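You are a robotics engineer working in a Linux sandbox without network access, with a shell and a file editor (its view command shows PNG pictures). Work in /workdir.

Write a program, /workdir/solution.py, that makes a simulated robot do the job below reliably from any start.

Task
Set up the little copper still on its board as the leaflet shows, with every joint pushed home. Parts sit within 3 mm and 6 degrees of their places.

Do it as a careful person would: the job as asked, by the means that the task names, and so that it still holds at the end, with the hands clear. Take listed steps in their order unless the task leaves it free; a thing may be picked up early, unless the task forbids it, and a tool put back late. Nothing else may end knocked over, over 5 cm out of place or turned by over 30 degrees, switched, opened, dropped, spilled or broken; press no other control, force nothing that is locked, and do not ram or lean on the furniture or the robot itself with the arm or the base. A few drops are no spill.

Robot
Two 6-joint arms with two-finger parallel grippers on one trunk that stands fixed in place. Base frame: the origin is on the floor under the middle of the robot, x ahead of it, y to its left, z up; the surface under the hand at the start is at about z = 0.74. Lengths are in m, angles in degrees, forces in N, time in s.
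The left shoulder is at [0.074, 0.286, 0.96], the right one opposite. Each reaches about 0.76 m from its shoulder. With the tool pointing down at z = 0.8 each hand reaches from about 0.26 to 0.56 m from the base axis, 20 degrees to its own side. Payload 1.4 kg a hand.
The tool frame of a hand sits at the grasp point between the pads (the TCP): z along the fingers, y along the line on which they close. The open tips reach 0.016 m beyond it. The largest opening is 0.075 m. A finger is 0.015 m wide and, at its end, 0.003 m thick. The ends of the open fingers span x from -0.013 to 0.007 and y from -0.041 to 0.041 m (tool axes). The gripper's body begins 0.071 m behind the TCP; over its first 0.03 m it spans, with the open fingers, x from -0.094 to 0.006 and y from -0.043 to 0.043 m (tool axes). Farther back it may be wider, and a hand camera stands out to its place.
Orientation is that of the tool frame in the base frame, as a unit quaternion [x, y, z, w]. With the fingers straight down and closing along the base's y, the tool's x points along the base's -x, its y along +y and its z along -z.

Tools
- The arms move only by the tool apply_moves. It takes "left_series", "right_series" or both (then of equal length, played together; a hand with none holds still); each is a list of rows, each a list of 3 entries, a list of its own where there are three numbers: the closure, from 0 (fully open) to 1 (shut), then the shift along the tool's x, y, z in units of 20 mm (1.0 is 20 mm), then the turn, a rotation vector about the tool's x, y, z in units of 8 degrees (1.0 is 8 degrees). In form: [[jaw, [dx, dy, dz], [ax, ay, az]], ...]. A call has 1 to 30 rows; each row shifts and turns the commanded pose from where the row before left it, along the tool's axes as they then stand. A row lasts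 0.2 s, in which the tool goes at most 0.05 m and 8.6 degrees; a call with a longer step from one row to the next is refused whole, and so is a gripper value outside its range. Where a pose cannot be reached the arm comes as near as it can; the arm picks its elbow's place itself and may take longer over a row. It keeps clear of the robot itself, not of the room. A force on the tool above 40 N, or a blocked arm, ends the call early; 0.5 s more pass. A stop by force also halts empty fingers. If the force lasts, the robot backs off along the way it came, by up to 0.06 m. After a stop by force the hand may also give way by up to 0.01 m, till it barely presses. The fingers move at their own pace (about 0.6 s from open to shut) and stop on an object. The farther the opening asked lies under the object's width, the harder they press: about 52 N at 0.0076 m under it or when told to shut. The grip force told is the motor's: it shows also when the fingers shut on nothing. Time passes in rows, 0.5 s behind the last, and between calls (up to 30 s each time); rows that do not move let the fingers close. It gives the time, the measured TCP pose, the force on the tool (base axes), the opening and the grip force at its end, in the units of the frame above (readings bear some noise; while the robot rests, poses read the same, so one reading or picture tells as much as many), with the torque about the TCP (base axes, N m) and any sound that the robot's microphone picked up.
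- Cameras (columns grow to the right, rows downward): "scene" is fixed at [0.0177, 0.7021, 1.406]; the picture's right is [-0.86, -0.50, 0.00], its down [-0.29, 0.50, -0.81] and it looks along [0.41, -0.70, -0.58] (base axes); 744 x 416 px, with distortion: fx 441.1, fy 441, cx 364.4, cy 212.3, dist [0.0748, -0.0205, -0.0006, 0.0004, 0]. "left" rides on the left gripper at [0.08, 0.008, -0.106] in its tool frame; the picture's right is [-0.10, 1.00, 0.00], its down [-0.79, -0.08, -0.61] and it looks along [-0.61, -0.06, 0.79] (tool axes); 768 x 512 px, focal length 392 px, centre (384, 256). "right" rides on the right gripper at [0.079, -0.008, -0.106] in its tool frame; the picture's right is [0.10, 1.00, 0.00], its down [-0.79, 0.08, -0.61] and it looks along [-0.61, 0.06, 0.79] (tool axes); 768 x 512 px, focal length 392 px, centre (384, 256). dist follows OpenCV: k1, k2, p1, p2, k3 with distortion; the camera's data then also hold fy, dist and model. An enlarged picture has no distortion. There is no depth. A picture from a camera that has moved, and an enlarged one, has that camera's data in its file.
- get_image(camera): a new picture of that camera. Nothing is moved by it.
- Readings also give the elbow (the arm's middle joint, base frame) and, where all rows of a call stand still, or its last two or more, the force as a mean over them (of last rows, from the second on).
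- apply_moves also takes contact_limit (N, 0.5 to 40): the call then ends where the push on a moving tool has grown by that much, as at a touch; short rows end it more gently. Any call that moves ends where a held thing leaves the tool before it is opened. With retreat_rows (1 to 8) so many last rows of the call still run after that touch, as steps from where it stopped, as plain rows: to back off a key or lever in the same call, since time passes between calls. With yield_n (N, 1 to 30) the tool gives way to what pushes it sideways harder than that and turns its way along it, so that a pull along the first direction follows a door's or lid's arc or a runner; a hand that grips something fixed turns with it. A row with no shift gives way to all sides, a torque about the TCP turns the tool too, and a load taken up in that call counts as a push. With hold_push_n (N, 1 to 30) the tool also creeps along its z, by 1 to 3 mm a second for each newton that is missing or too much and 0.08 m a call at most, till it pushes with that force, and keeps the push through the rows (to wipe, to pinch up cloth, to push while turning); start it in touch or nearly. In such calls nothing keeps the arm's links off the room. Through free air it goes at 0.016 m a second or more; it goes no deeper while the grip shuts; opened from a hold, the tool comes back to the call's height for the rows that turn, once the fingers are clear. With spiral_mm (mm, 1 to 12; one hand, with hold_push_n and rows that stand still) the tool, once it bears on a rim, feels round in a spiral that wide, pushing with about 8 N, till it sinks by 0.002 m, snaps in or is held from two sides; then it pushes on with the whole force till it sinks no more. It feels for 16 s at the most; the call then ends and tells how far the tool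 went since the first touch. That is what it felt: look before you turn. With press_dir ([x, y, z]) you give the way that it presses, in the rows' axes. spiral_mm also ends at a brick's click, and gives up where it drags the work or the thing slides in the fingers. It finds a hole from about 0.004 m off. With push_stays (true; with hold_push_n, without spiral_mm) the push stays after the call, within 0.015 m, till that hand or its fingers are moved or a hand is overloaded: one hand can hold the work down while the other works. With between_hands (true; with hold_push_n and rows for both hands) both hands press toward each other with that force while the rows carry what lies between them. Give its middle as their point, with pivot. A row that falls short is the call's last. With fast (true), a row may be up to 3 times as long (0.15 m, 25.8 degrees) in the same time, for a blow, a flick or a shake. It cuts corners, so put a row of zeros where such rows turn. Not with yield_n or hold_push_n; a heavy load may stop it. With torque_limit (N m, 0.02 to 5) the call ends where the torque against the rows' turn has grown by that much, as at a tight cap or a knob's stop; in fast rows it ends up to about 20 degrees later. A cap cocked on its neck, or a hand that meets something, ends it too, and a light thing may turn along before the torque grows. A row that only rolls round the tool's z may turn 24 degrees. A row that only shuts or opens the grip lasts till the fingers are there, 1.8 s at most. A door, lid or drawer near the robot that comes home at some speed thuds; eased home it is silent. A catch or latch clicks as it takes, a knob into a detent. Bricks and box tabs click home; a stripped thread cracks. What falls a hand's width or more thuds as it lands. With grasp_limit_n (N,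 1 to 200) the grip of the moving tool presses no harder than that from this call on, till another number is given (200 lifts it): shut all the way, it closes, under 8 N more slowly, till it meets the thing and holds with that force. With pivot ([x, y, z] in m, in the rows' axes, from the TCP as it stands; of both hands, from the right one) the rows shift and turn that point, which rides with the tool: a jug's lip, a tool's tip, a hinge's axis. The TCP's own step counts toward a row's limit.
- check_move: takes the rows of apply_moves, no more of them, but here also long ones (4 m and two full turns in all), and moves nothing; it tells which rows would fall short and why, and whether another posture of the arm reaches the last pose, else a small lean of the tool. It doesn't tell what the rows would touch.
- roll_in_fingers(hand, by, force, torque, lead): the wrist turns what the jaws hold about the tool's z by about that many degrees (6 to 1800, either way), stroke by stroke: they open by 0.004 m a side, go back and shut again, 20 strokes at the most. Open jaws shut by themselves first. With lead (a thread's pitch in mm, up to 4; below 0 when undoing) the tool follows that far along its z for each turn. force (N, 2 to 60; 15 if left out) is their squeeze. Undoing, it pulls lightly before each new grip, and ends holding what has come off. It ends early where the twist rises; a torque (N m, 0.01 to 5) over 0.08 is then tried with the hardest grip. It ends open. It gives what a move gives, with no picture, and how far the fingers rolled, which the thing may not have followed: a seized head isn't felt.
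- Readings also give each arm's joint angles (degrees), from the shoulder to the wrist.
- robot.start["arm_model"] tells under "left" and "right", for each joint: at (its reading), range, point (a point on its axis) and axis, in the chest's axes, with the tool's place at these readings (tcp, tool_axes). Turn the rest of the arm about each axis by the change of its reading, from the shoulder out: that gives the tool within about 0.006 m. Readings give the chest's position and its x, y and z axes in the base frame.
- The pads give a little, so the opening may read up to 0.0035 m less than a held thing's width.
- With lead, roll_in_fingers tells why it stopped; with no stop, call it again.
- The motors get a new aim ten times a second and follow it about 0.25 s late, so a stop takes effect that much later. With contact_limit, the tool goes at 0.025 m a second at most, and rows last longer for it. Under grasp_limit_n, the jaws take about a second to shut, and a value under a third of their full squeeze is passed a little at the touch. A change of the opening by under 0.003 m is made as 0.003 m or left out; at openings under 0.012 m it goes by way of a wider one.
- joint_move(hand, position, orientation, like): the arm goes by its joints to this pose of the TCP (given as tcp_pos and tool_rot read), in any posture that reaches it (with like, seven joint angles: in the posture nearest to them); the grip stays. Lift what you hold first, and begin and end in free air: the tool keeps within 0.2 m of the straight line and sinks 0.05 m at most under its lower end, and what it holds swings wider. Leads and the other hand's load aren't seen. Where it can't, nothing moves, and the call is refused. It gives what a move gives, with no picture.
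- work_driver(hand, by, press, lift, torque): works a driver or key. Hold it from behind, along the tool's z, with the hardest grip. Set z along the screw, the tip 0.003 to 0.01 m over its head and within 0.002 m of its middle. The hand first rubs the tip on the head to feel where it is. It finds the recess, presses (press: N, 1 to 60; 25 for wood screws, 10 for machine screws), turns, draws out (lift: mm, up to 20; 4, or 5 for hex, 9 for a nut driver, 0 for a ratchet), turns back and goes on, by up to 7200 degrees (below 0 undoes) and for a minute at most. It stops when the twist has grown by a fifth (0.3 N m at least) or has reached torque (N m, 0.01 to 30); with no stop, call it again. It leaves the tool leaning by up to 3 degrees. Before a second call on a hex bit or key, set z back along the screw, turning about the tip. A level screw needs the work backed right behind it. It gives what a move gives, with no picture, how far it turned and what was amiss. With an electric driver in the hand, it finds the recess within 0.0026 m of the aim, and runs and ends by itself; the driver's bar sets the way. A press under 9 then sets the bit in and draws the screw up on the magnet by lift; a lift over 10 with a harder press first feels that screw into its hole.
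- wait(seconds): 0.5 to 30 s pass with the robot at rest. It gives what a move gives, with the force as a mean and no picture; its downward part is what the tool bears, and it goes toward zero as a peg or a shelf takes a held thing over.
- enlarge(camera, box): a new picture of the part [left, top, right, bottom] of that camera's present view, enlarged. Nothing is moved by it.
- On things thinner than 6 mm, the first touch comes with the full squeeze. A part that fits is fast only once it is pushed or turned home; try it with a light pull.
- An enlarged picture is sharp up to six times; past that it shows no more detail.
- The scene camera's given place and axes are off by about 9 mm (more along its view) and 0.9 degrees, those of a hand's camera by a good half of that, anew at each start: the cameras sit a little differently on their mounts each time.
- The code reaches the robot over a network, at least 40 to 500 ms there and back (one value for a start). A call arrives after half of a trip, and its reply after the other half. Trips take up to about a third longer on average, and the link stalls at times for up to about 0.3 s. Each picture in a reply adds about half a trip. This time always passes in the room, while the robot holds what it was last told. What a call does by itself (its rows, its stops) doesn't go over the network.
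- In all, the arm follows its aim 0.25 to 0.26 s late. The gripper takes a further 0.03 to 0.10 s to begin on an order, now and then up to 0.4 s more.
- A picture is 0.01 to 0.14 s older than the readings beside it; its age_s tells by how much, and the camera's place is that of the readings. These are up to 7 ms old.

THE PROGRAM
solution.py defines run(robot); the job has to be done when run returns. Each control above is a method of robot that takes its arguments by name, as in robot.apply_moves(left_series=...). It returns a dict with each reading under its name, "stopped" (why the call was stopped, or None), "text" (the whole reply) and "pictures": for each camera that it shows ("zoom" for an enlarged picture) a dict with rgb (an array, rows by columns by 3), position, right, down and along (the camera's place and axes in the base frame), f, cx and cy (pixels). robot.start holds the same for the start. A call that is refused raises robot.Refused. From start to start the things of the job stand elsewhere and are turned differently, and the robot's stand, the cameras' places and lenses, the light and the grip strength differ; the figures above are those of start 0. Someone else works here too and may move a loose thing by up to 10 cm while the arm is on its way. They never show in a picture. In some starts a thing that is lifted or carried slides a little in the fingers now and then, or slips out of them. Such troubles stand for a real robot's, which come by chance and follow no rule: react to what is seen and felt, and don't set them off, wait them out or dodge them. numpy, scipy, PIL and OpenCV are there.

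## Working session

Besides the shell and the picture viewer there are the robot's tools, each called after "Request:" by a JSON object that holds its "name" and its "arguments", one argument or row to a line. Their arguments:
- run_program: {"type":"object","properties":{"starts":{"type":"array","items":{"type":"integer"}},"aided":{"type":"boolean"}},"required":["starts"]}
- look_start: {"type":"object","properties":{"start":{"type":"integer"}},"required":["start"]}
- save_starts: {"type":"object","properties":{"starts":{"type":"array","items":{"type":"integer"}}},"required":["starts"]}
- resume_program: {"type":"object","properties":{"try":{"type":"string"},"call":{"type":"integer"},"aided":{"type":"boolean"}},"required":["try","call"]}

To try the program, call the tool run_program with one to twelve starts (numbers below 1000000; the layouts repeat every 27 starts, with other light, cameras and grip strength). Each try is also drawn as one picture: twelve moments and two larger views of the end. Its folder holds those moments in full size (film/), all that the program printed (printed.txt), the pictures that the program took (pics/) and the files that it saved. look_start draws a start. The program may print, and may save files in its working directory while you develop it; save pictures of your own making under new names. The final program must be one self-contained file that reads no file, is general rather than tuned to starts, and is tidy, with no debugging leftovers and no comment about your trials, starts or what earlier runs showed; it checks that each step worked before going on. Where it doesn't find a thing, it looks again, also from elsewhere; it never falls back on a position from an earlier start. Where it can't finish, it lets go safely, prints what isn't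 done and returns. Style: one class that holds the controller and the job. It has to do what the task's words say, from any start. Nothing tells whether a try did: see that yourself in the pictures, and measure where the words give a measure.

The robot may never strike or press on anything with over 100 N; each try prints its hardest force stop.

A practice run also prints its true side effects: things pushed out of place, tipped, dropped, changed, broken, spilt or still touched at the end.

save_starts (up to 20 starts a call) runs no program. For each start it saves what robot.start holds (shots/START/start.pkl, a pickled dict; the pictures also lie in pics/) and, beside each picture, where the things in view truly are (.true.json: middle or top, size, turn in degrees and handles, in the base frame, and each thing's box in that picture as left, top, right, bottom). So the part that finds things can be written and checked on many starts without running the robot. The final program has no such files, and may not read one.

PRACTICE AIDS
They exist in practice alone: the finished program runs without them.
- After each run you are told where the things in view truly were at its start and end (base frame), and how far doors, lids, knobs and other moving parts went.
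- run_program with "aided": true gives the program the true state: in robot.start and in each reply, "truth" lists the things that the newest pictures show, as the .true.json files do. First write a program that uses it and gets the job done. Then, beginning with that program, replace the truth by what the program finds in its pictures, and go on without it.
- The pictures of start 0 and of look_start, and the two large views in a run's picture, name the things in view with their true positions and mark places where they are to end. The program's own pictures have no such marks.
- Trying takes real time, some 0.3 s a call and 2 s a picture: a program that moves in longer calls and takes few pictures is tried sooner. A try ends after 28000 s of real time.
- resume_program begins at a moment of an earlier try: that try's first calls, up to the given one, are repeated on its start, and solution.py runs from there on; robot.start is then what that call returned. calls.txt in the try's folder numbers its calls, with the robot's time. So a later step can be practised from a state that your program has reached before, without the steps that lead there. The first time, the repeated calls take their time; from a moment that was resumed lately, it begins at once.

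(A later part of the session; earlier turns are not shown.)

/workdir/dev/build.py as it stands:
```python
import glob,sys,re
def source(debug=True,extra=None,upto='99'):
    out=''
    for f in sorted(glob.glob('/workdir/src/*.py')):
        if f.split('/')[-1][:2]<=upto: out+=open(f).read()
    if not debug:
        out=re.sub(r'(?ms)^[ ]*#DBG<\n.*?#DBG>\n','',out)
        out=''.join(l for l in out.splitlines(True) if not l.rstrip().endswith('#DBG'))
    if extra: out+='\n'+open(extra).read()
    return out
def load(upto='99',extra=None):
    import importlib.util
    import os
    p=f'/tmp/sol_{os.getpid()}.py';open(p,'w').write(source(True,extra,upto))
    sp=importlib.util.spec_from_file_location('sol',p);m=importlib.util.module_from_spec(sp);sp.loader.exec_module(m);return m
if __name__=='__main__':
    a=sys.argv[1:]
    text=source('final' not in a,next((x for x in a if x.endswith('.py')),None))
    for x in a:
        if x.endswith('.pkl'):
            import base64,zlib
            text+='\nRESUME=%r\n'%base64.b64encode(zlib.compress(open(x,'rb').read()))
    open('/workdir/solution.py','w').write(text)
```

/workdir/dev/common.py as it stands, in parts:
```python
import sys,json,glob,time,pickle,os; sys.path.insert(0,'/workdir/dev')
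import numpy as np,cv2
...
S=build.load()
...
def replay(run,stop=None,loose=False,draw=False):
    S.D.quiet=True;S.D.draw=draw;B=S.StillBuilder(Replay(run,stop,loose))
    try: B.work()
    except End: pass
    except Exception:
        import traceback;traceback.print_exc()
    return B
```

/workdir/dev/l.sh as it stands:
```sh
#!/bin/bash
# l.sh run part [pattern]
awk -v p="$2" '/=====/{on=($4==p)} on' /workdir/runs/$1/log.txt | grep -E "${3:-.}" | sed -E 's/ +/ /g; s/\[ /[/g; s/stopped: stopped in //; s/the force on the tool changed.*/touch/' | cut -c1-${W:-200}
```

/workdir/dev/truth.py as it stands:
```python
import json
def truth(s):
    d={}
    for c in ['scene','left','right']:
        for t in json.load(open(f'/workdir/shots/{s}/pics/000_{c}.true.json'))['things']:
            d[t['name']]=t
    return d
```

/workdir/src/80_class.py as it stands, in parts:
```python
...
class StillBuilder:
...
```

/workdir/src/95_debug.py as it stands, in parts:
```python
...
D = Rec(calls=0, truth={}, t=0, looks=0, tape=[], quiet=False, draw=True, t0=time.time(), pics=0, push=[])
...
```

```bash
cd /workdir; W=260 dev/l.sh 014_start7 furnace "look|plan|gripped|grip change" | sed -n 2,22p; W=260 dev/l.sh 014_start8 worm "look|gripped|grip change" | sed -n 1,16p
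```

```text
[242 360s] look 29 ['right'] boar:453/0.90 dome:508/0.73 furn:1369/0.79 tub:41/0.00
[247 366s] look 30 ['right'] boar:312/0.88 dome:525/0.66 furn:1405/0.80
[253 373s] gripped furnace width 7.5 of 7.0 [-1.01 -0.32 -0.79 -1.5 -0.34 -4.59]
[255 375s] look 31 ['right'] boar:443/0.84 stan:67/0.91 dome:517/0.68 furn:1098/0.22 tub:53/0.56
[255 375s] grip change [-0.62 -0.18 0.53] [0.8 0.67 0.14] sd [0.46 0.34 0.68] [0.54 0.34 2.47] TRUE(255) furnace rel [98.24 162.18] z [0. 70.] tilt 8 yaw 79.0 est [94.87 178.49] lean 28.2
[255 375s] plan furnace right seat cost 0.77 legs 1 its 7 grasp [0. 47.5 47. ] w 7 tilt 19 q [24. 38. 88. 33. 89. -1.] -> [58. 48. 73. 65. 96. -38.] goal [0.35 0.02 0.76] lean 0
[266 392s] look 32 ['left', 'right'] boar:4122/0.86 boil:1421/0.85 stan:1682/0.80 pipe:331/0.72 dome:851/0.60 furn:4447/0.27 bloc:69/0.78 cup:305/0.80 burn:1368/0.75 ther:107/0.01 neck:270/0.75 tub:981/0.79 worm:138/0.60
[266 392s] grip change [1.22 5.57 -3.56] [-4.58 1.16 1.35] sd [0.14 0.19 0.2 ] [0.7 0.25 2.36] TRUE(266) furnace rel [-44.01 -1.84] z [44. 145.] tilt 27 yaw 151.0 est [-43.6 0.55] lean 26.3
[268 398s] plan furnace right seat cost 0.04 legs 1 its 1 grasp [0. 47.5 47. ] w 7 tilt 12 q [60. 47. 58. 79. 100. -18.] -> [54. 35. 89. 39. 92. 8.] goal [0.35 0.02 0.76] lean 0
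[278 413s] look 33 ['left', 'right'] boar:5240/0.81 boil:1933/0.79 stan:1521/0.72 pipe:420/0.95 dome:806/0.64 furn:4842/0.17 bloc:49/0.67 cup:138/0.93 siev:277/0.68 burn:645/0.73 neck:232/0.85 tub:353/0.65 worm:235/0.57
[278 413s] grip change [0.8 1.71 -3.18] [-1.57 -0.04 0.66] sd [0.19 0.18 0.23] [0.86 0.17 2.34] TRUE(278) furnace rel [-67.74 -5.93] z [67. 144.] tilt 11 yaw 101.0 est [-72.45 4.93] lean 5.6
[279 416s] plan furnace right seat cost 0.33 legs 1 its 4 grasp [0. 47.5 47. ] w 7 tilt 16 q [51. 28. 88. 50. 81. -24.] -> [51. 23. 107. 30. 82. -24.] goal [0.35 0.02 0.76] lean 0
[289 426s] look 34 ['left', 'right'] boar:5450/0.75 boil:1260/0.78 stan:1046/0.59 pipe:484/0.89 dome:1333/0.76 furn:5139/0.14 bloc:181/0.91 siev:200/0.50 burn:926/0.76 neck:668/0.66
[289 426s] grip change [1.32 -0.23 -1.09] [-0.13 0.27 0.46] sd [0.14 0.14 0.2 ] [0.84 0.11 2.26] TRUE(289) furnace rel [-51.45 -8.52] z [76. 152.] tilt 12 yaw 132.0 est [-62.65 -0.32] lean 0.4
[298 435s] look 35 ['left', 'right'] boar:3169/0.72 boil:1014/0.87 stan:687/0.63 pipe:160/0.97 dome:1627/0.79 furn:5287/0.17 bloc:72/0.65 siev:205/0.67 burn:1105/0.64 neck:114/1.00 tub:401/0.58 worm:91/0.56
[298 435s] grip change [2.04 0.51 -1.94] [0.18 1.75 -0.11] sd [0.13 0.16 0.19] [0.73 0.11 2.39] TRUE(298) furnace rel [-51.45 -8.52] z [28. 104.] tilt 12 yaw 131.0 est [-59.52 -1.88] lean 2.9
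[299 438s] plan furnace right seat cost 0.22 legs 1 its 2 grasp [0. 47.5 47. ] w 7 tilt 17 q [53. 33. 82. 49. 99. 46.] -> [54. 42. 76. 51. 101. 47.] goal [0.35 0.02 0.76] lean 0
[310 450s] look 36 ['left', 'right'] boar:5479/0.72 boil:2122/0.79 stan:2551/0.67 pipe:208/0.93 dome:857/0.80 furn:4930/0.15 cup:244/0.81 burn:1015/0.65 neck:130/0.75 tub:785/0.49 worm:356/0.64
[310 450s] grip change [-1.37 0.02 1.03] [-1.32 -0.28 0.47] sd [0.19 0.19 0.24] [0.84 0.14 2.35] TRUE(310) furnace rel [-68.21 -11.99] z [75. 154.] tilt 11 yaw 61.0 est [-65.73 12.63] lean 5.1
[311 453s] plan furnace right seat cost 0.46 legs 1 its 3 grasp [0. 47.5 47. ] w 7 tilt 21 q [42. 26. 88. 60. 69. -62.] -> [43. 25. 102. 45. 71. -72.] goal [0.35 0.02 0.76] lean 0
[322 467s] look 37 ['left', 'right'] boar:5524/0.66 boil:2329/0.70 stan:1057/0.89 pipe:625/0.92 dome:573/0.84 furn:4912/0.13 bloc:95/0.56 siev:33/0.49 burn:638/0.47 neck:629/0.83 tub:959/0.13 worm:271/0.11
[433 578s] look 51 ['right'] pipe:58/0.98 bloc:298/0.89 worm:392/0.78
[435 580s] look 52 ['right'] pipe:33/1.00 bloc:231/0.92 worm:447/0.81
[439 585s] gripped worm width 20.4 of 21.0 [0.33 -0.09 -0.8 -1.16 2.13 -2.38]
[441 587s] look 53 ['right'] pipe:92/0.99 bloc:183/0.79 worm:377/0.42
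[441 587s] grip change [0.99 -0.1 1.05] [-0.1 1.37 -0.05] sd [0.9 0.83 1.39] [1.17 0.54 2.3 ] TRUE(441) worm rel [40.06 471.08] z [31. 115.] tilt 1 yaw -83.0 est [31.8 471.18] lean 0.5
[453 611s] look 54 ['left', 'right'] boar:1078/0.85 stan:176/0.84 pipe:577/0.91 ther:152/0.76 furn:573/0.61 dome:44/0.35 boil:1696/0.65 tub:2249/0.82 bloc:340/0.79 neck:737/0.74 worm:2135/0.34
[453 611s] grip change [0.91 -0.58 -0.22] [-0.37 0.4 -0.2 ] sd [0.38 0.47 0.38] [1.23 0.3 2.21] TRUE(453) worm rel [59.14 -2.77] z [194. 277.] tilt 2 yaw 118.0 est [67.23 0.48] lean 4.8
[466 632s] look 55 ['left', 'right'] boar:876/0.89 stan:185/0.90 pipe:409/0.91 furn:485/0.55 dome:28/0.22 boil:1165/0.64 siev:264/0.70 tub:2567/0.79 bloc:346/0.83 neck:756/0.78 worm:2124/0.32
[466 632s] grip change [-0.56 -0.78 -0.49] [0.3 -0.49 0.18] sd [0.4 0.52 0.46] [1.27 0.31 2.19] TRUE(466) worm rel [71.06 -1.04] z [209. 295.] tilt 4 yaw -112.0 est [64.02 0.82] lean 1.1
[477 644s] look 56 ['left', 'right'] boar:847/0.87 stan:258/0.91 pipe:490/0.91 furn:660/0.60 dome:28/0.30 boil:936/0.68 tub:2832/0.82 bloc:420/0.84 neck:864/0.77 worm:1762/0.37
[477 644s] grip change [-0.71 -0.16 0.26] [0.11 -0.14 0.06] sd [0.4 0.64 0.35] [1.28 0.35 2.2 ] TRUE(477) worm rel [71.06 -1.04] z [135. 221.] tilt 4 yaw -112.0 est [64.34 0.46] lean 0.2
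[488 654s] look 57 ['left', 'right'] boar:743/0.88 stan:267/0.94 pipe:417/0.93 furn:609/0.66 dome:27/0.30 boil:792/0.68 tub:2956/0.77 bloc:489/0.84 neck:343/0.65 worm:1792/0.34
[488 654s] grip change [-0.62 -0.08 0.69] [0.01 -0.24 0.01] sd [0.36 0.42 0.3 ] [0.67 0.31 1.1 ] TRUE(488) worm rel [70.83 -0.07] z [117. 203.] tilt 4 yaw -112.0 est [64.58 0.89] lean 0.8
[494 658s] look 58 ['left', 'right'] boar:806/0.91 stan:246/0.94 pipe:498/0.93 furn:690/0.63 dome:28/0.22 boil:755/0.68 siev:125/0.71 tub:2923/0.79 bloc:467/0.85 neck:566/0.85 worm:1904/0.11
[498 669s] look 59 ['left'] boar:696/0.46 stan:398/0.74 pipe:173/0.93 ther:68/0.63 furn:157/0.49 boil:447/0.53 tub:685/0.62 bloc:101/0.80 neck:118/0.86
[508 682s] look 60 ['left'] boar:369/0.93 stan:349/0.78 pipe:409/0.94 ther:159/0.60 dome:151/0.48 boil:304/0.58 siev:212/0.73 tub:1225/0.69 neck:343/0.75
```

View /workdir/runs/014_start7/look031.jpg

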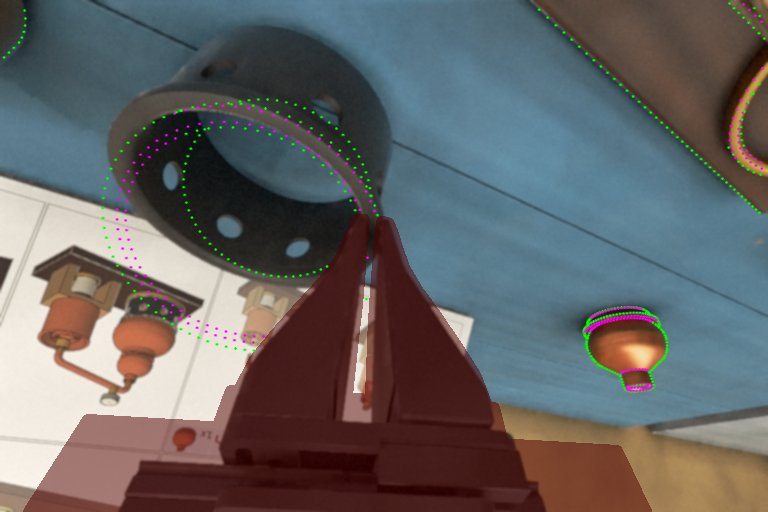

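View /workdir/runs/014_start7/look034.jpg

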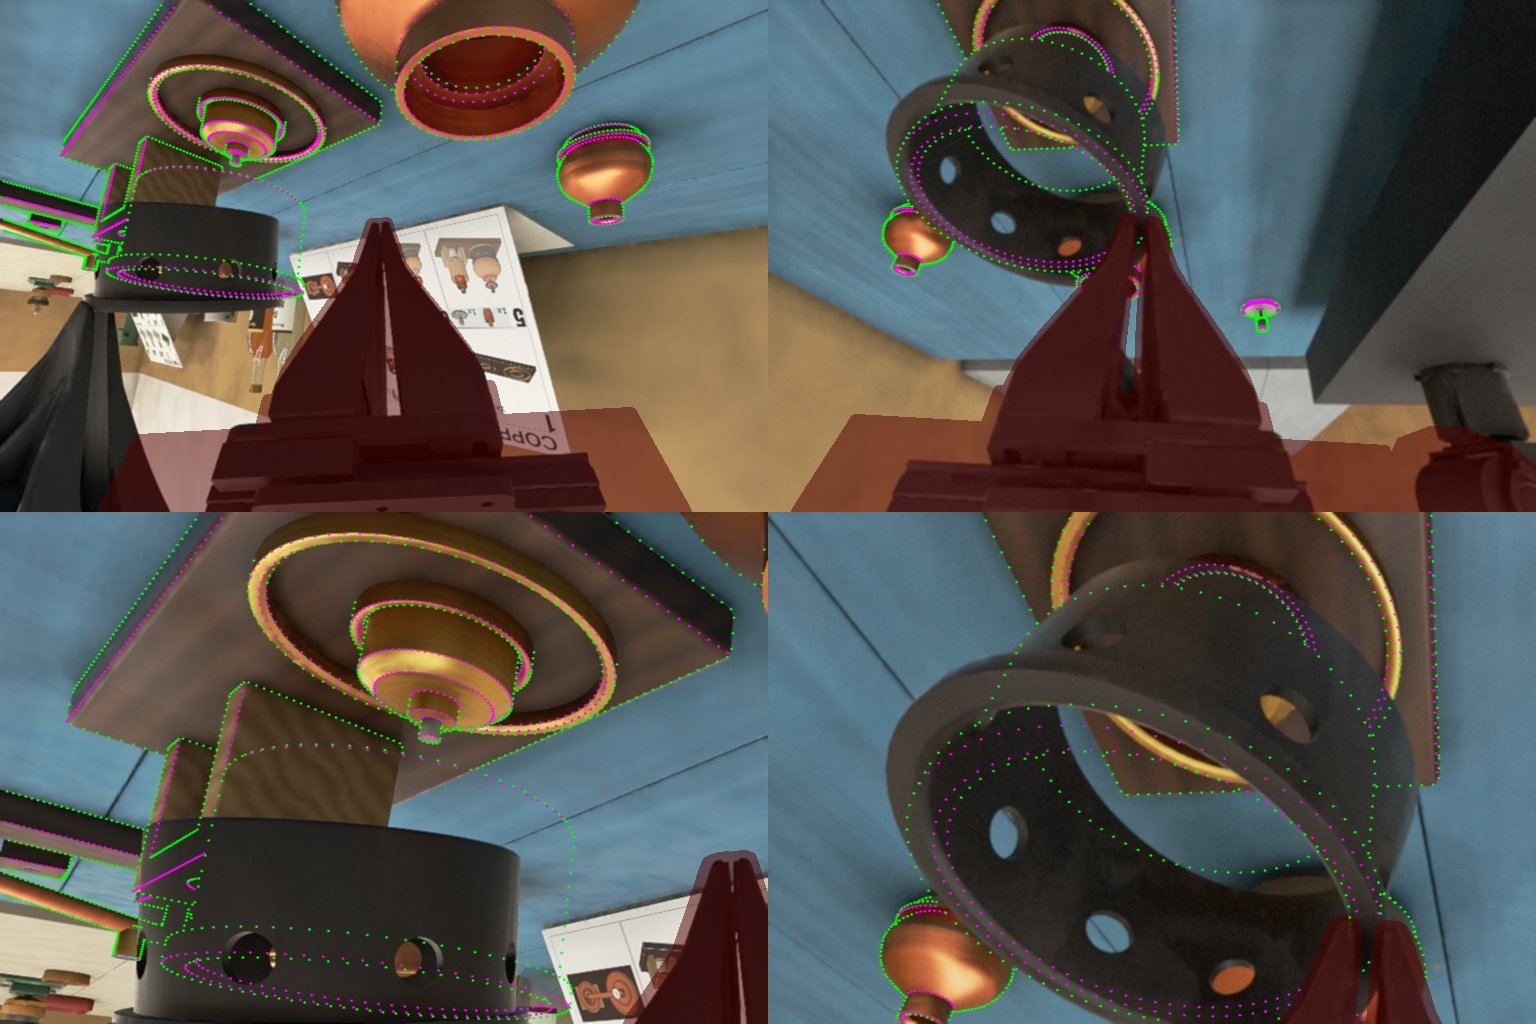

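```bash
cd /workdir; for x in "0 sieve" "17 worm" "8 tub" "8 dome"; do set -- $x; echo "--- $x"; dev/l.sh 014_start$1 $2 "look|gripped|grip change|line up|TROUBLE" | sed -E "s/look ([0-9]+) (\[[^]]*\]).*(${2:0:4}:[0-9/.]+).*/look \1 \2 \3/; s/sd \[[^]]*\] \[[^]]*\]//" | head -${N:-16}; done
```

```text
--- 0 sieve
[480 665s] look 61 ['left'] siev:567/0.72
[485 671s] look 62 ['left'] siev:631/0.73
[491 679s] gripped sieve width 12.8 of 14.0 [0.12 -0.03 0.69 -0.85 3.2 1.04]
[493 681s] look 63 ['left'] siev:508/0.76
[493 681s] grip change [-1.42 -0.18 -0.38] [-0.01 -0.28 0. ]  TRUE(493) sieve rel [-456.6 96.03] z [36. 68.] tilt 0 yaw -96.0 est [-458.59 100.51] lean 0.1
[503 698s] look 64 ['right', 'left'] siev:2101/0.80
[503 698s] grip change [3.07 0.21 -3.94] [-0.39 -0.02 0.05]  TRUE(503) sieve rel [-67.27 -3.48] z [164. 197.] tilt 1 yaw -148.0 est [-66.92 -3.25] lean 0.5
[503 698s] line up sieve h 40 miss [2.92 -2.51 -3.45] [-0.15 0.39 -0.09]
[503 698s] TROUBLE advance the sieve has slid in the fingers
[513 710s] look 65 ['right', 'left'] siev:2014/0.76
[513 710s] grip change [0.3 -0.01 -0.6 ] [0.07 0.06 -0.04]  TRUE(513) sieve rel [-63.12 -0.7 ] z [162. 194.] tilt 0 yaw 161.0 est [-63.56 0.1 ] lean 0.6
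[513 710s] line up sieve h 40 miss [-0.55 0.88 -1.01] [0.23 0.28 0.05]
[524 720s] look 66 ['right', 'left'] siev:2047/0.78
[524 720s] grip change [-0.03 -0.04 0.02] [0.05 -0.05 -0.04]  TRUE(524) sieve rel [-64.17 -1.64] z [139. 171.] tilt 0 yaw 161.0 est [-64.97 -1.26] lean 0.3
[524 720s] line up sieve h 20 miss [0.77 -0.23 1.41] [-0.06 -0.04 0.04]
[535 730s] look 67 ['right', 'left'] siev:637/0.76
--- 17 worm
[418 594s] look 54 ['right'] worm:376/0.87
[421 597s] look 55 ['right'] worm:584/0.82
[426 604s] gripped worm width 20.1 of 21.0 [0.77 -0.64 -0.45 -5.56 -7.64 4.56]
[428 606s] look 56 ['right'] worm:477/0.87
[428 606s] grip change [-0.58 -0.29 -0.43] [0.17 -0.09 -0.12]  TRUE(428) worm rel [-622.21 -22.13] z [30. 113.] tilt 1 yaw 130.0 est [-625.44 -22.7 ] lean 0.6
[441 632s] look 57 ['left', 'right'] worm:2359/0.75
[441 632s] grip change [0.22 0.13 -0.4 ] [-0.07 -0.05 0.01]  TRUE(441) worm rel [67.08 0.81] z [175. 258.] tilt 1 yaw -152.0 est [66.64 0.2 ] lean 0.6
[441 632s] line up worm h 88 miss [1.26 -1.21 -1.29] [-0.6 -0.26 -0.06]
[448 636s] look 58 ['left', 'right'] worm:2298/0.78
[448 636s] grip change [-0.01 0.03 -0.02] [-0.03 -0.01 0.02]  TRUE(448) worm rel [65.69 -2.51] z [174. 256.] tilt 0 yaw -152.0 est [65.78 -2.31] lean 0.2
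[448 636s] line up worm h 88 miss [-1.17 0.54 0.08] [0.05 0.13 0.1 ]
[459 649s] look 59 ['left', 'right'] worm:1782/0.20
[459 649s] grip change [1.21 -0.14 -0.56] [-0.29 0.63 -0.02]  TRUE(459) worm rel [66.29 -0.36] z [95. 177.] tilt 0 yaw -154.0 est [71.85 -6.07] lean 39.3
[459 649s] line up worm h 14 miss [-27.46 -21.93 -12.81] [-24.86 31.45 0.02]
[459 649s] TROUBLE advance the worm has slid in the fingers
[464 668s] look 60 ['right'] worm:542/0.20
--- 8 tub
[312 424s] look 36 ['right'] tub:1227/0.85
[317 429s] look 37 ['right'] tub:1258/0.80
[323 437s] gripped tub width 5.0 of 5.0 [0.65 1.32 -0.26 -3.23 4.5 0.34]
[325 439s] look 38 ['right'] tub:1089/0.43
[325 439s] grip change [2.83 0.13 -1.69] [-0.76 1.7 0.33]  TRUE(325) tub rel [-382.89 342.65] z [25. 106.] tilt 2 yaw -99.0 est [-389.03 339.97] lean 2.2
[336 458s] look 39 ['left', 'right'] tub:4249/0.84
[336 458s] grip change [3.28 -2.42 -3.08] [0.12 0.18 1.76]  TRUE(336) tub rel [63.18 6.38] z [105. 183.] tilt 1 yaw -20.0 est [63. 5.48] lean 0.7
[336 458s] line up tub h 32 miss [0.21 5.93 -0.38] [-0.15 -0.83 1.51]
[336 458s] TROUBLE advance the tub has slid in the fingers
[347 470s] look 40 ['left', 'right'] tub:4261/0.78
[347 470s] grip change [0.15 -0.3 0.16] [0.2 -0.05 -0.14]  TRUE(347) tub rel [66.71 0.01] z [104. 182.] tilt 1 yaw 22.0 est [66.3 -0.14] lean 0.6
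[347 470s] line up tub h 32 miss [1.23 -0.13 0.64] [0.5 0.33 -0.15]
[358 480s] look 41 ['left', 'right'] tub:4258/0.81
[358 480s] grip change [0.04 -0.37 0.08] [-0.22 -0.09 -0.99]  TRUE(358) tub rel [65.73 -0.22] z [84. 161.] tilt 0 yaw 22.0 est [65.63 0.1 ] lean 0.2
[358 480s] line up tub h 12 miss [0.4 -0.22 0.99] [-0.17 0.07 -1.05]
[369 490s] look 42 ['left', 'right'] tub:4175/0.81
--- 8 dome
[674 946s] look 104 ['right'] dome:981/0.79
[679 952s] look 105 ['right'] dome:1079/0.79
[685 959s] gripped dome width 0.0 of 21.0 [-1.01 -0.46 -0.08 -1.5 -7.3 2.97]
[686 960s] TROUBLE advance the fingers did not close on the dome as they should
[690 968s] look 106 ['right'] dome:954/0.02
[690 968s] TROUBLE advance the dome is not where it was
[693 974s] look 107 ['right'] boar:556/0.86 pipe:140/0.99 furn:262/0.79 boil:164/0.97 neck:28/0.24
[696 978s] look 108 ['right'] boar:740/0.84 stan:273/0.92 ther:262/0.58 furn:382/0.82 boil:467/0.80 siev:116/0.67 tub:335/0.78 cup:26/0.34 worm:89/0.85
[699 982s] look 109 ['right'] boar:507/0.84 stan:121/0.75 pipe:148/0.99 furn:439/0.73 boil:519/0.78 siev:169/0.71 tub:349/0.91 neck:274/0.78
[702 991s] look 111 ['right'] dome:1099/0.84
[707 996s] look 112 ['right'] dome:1135/0.78
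[713 1004s] gripped dome width 58.8 of 60.0 [0.93 0.6 3.13 -0.41 -1.47 -1.36]
[715 1006s] look 113 ['right'] dome:1055/0.26
[715 1006s] grip change [1.31 -0.01 -1.27] [0.46 1.32 -0.09]  TRUE(715) dome rel [-260.61 21.94] z [32. 97.] tilt 3 yaw -133.0 est [-261.11 12.49] lean 18.2
[718 1017s] look 114 ['right'] dome:777/0.21
[718 1017s] grip change [-0.51 -0.02 0.04] [-0.18 0. -0.08]  TRUE(718) dome rel [-229.39 393.48] z [31. 116.] tilt 21 yaw -171.0 est [-231.5 389.63] lean 34.9
```

```bash
cd /workdir; cp -r src src_014; cat > dev/dump_looks.py <<'EOF'
"""Replays runs with the code that made them, and saves the state before each look."""
import sys,copy;sys.path.insert(0,'/workdir/dev')
from common import *
for run in sys.argv[1:]:
    out={};S.D.looks=0;S.D.truth={};S.D.calls=0
    orig=S.StillBuilder.look
    def look(B,arms,focus=None):
        out[S.D.looks+1]=pickle.dumps(({k:v for k,v in vars(B).items() if k!='robot'},[a.hand for a in arms],focus,B.robot.k))
        return orig(B,arms,focus)
    S.StillBuilder.look=look;keep=S.log;S.log=lambda *a:None
    replay(run)
    S.StillBuilder.look=orig
    pickle.dump(out,open(f'/workdir/runs/{run}/looks.pkl','wb'));print(run,len(out),flush=True)
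EOF
cd dev; (python3 dump_looks.py 014_start0 014_start7 > /tmp/d1.txt 2>&1 &) ; python3 dump_looks.py 014_start17 014_start8 2>&1 | tail; cat /tmp/d1.txt
```

```text
The still is set up.
014_start17 120
Not done: dome, neck, thermometer not in place (no free way for the right hand).
014_start8 133
The still is set up.
014_start0 91
DIVERGED at 406 apply_moves get_image
014_start7 59
```

```bash
cd /workdir; python3 - <<'EOF'
import cv2,numpy as np
a=[cv2.imread('runs/014_start8/look%03d.jpg'%k) for k in (52,53,105,106)]
cv2.imwrite('/tmp/a.jpg',np.vstack([np.hstack(a[:2]),np.hstack(a[2:])]))
EOF
```

```text
(no output)
```

View /tmp/a.jpg

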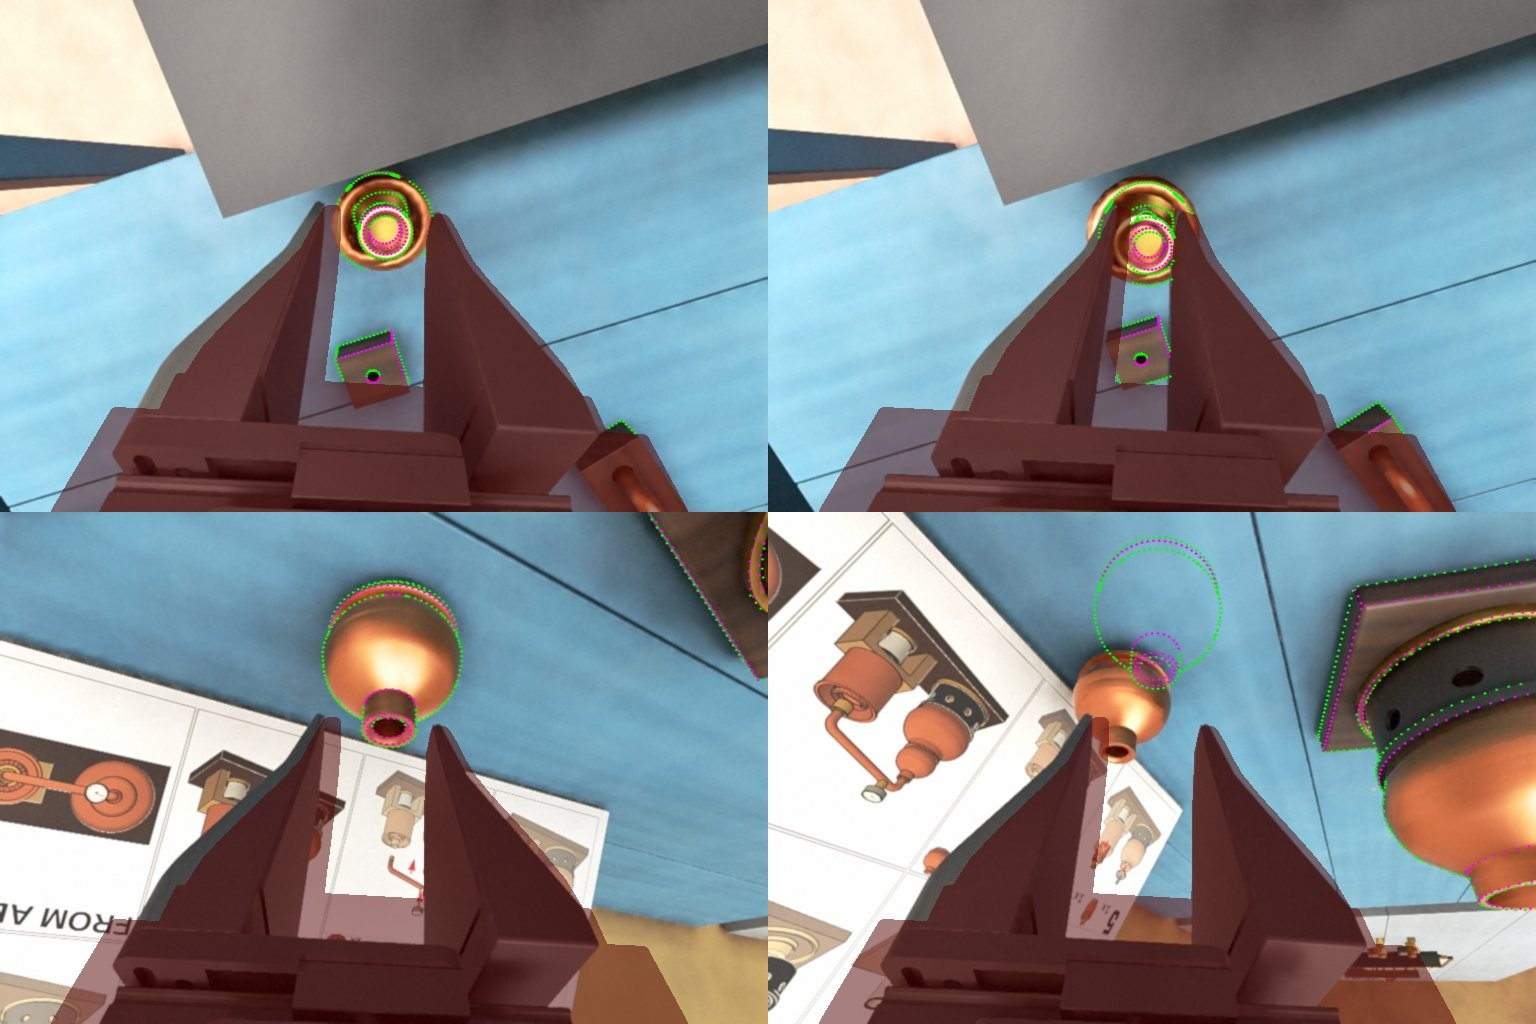

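```bash
cd /workdir; grep -h "mount" runs/01[1-4]_start*/log.txt | awk '{$1="";$2=""}1' | sed -E 's/np.float64//g; s/([0-9]\.[0-9]{2})[0-9]+/\1/g' > /tmp/m.txt; grep -c mount runs/01[1-4]_start*/log.txt | sed 's/runs.//; s/.log.*//' | awk '{print;print}' | paste - /tmp/m.txt
```

```text
011_start9	  mount left [755.19 0.88] [ 2.91 -0.64 3.46 -3.02 -3.12 2.9 ]
011_start9	  mount right [809.7 0.79] [ 1.09 -1.1 0.65 0.36 1.32 -2.29]
012_start0	  mount left [889.73 0.64] [ 3.21 -0.15 -6.11 -0.95 1.26 1.54]
012_start0	  mount right [818.95 0.8 ] [-0.13 -5.98 -0.41 -0.68 0.18 -1.14]
012_start15	  mount left [790.39 0.77] [ 1.86 -0.59 1.31 5.11 -2.92 3.32]
012_start15	  mount right [896.14 0.75] [-0.53 2.5 -2.91 4.25 0.35 -4.98]
012_start7	  mount left [807.77 0.8 ] [ 5.59 1.77 -3.31 -3.37 0.42 -0.02]
012_start7	  mount right [804.49 0.79] [ 1.86 3.62 0.89 4.65 2.69 -7.77]
013_start1	  mount left [764.19 0.8 ] [ 0.63 -1.86 3.08 2.57 -1.08 -2.13]
013_start1	  mount right [762.84 0.82] [ 3.48 0.6 1.63 -4.43 3.67 1.89]
013_start11	  mount left [852.06 0.69] [-8.74 -2.15 3.99 4.88 -1.39 1. ]
013_start11	  mount right [847.04 0.77] [-3.99 1.67 1.08 -1.96 -0.66 -1.71]
013_start12	  mount left [777.05 0.81] [-4.72 2.12 6.16 4.29 -3.34 -4.74]
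013_start12	  mount right [845.17 0.76] [-2.09 0.73 0.47 -1.63 0.46 -2.97]
013_start13	  mount left [820.19 0.8 ] [-3.17 0.4 2.5 -8.4 -3.08 6.86]
013_start13	  mount right [738.1 0.87] [ 0.58 -3.03 4.94 -1.83 -0.25 0.59]
013_start16	  mount left [802.52 0.76] [-2.15 -4.81 2.78 2.37 0.47 0.93]
013_start16	  mount right [735.11 0.91] [ 2.77 -0.97 5. -8.28 -3.4 3.59]
013_start17	  mount left [809.07 0.83] [-3.14 4.03 3.43 -2.06 -2.95 -3.68]
013_start17	  mount right [843.36 0.78] [-0.11 -1.18 -2.22 -4.05 -2.02 -0.95]
013_start19	  mount left [910.38 0.71] [-3.25 -1.84 -2.71 0.52 -8.67 0.35]
013_start19	  mount right [903.87 0.72] [ -3.19 5.68 -2.26 -11.5 0.19 1.22]
013_start2	  mount left [742.85 0.83] [-3.49 1.17 7.24 0.99 -0.19 4.35]
013_start2	  mount right [802.76 0.85] [ 5.33 -6.55 -1.94 -3.59 -5.5 2.43]
013_start3	  mount left [841.37 0.64] [-0.15 -1.46 -0.75 -1.98 -0.63 5.95]
013_start3	  mount right [850.88 0.76] [-6.92 0.77 3.18 -8.06 -6.14 2.03]
013_start4	  mount left [773.55 0.36] [-0.09 -3.91 3.24 6.04 -1.18 -5.36]
013_start4	  mount right [903.99 0.7 ] [-3.83 -1.59 -1.86 -3.57 -4.88 0.68]
013_start6	  mount left [813.03 0.78] [-4.98 -3.11 5.99 -2.04 -7.78 3.61]
013_start6	  mount right [819.35 0.43] [-3.4 -0.04 2.6 3.72 -3.19 -5.01]
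013_start8	  mount left [793.43 0.8 ] [ 4.77 -3.9 -1.34 1.62 5.88 4.91]
013_start8	  mount right [852.78 0.44] [-1.36 0.84 -0.66 2.92 -4.4 -5.83]
014_start0	  mount left [889.73 0.64] [ 3.21 -0.15 -6.11 -0.95 1.26 1.54]
014_start0	  mount right [818.95 0.81] [-0.14 -5.98 -0.4 -0.68 0.24 -1.09]
014_start12	  mount left [777.06 0.81] [-4.72 2.12 6.16 4.29 -3.32 -4.76]
014_start12	  mount right [845.2 0.75] [-2.09 0.69 0.49 -1.83 0.42 -3.2 ]
014_start17	  mount left [809.08 0.84] [-3.14 4.02 3.43 -2.12 -3. -3.7 ]
014_start17	  mount right [843.38 0.79] [-0.11 -1.22 -2.18 -4.2 -2.11 -1.24]
014_start2	  mount left [742.84 0.83] [-3.49 1.17 7.24 0.98 -0.17 4.33]
014_start2	  mount right [802.77 0.85] [ 5.32 -6.55 -1.94 -3.61 -5.47 2.43]
014_start7	  mount left [807.77 0.8 ] [ 5.59 1.77 -3.31 -3.37 0.42 -0.02]
014_start7	  mount right [804.49 0.79] [ 1.86 3.61 0.89 4.61 2.75 -7.81]
014_start8	  mount left [793.43 0.8 ] [ 4.77 -3.9 -1.34 1.62 5.88 4.91]
014_start8	  mount right [852.78 0.44] [-1.36 0.84 -0.65 2.87 -4.39 -5.85]
```

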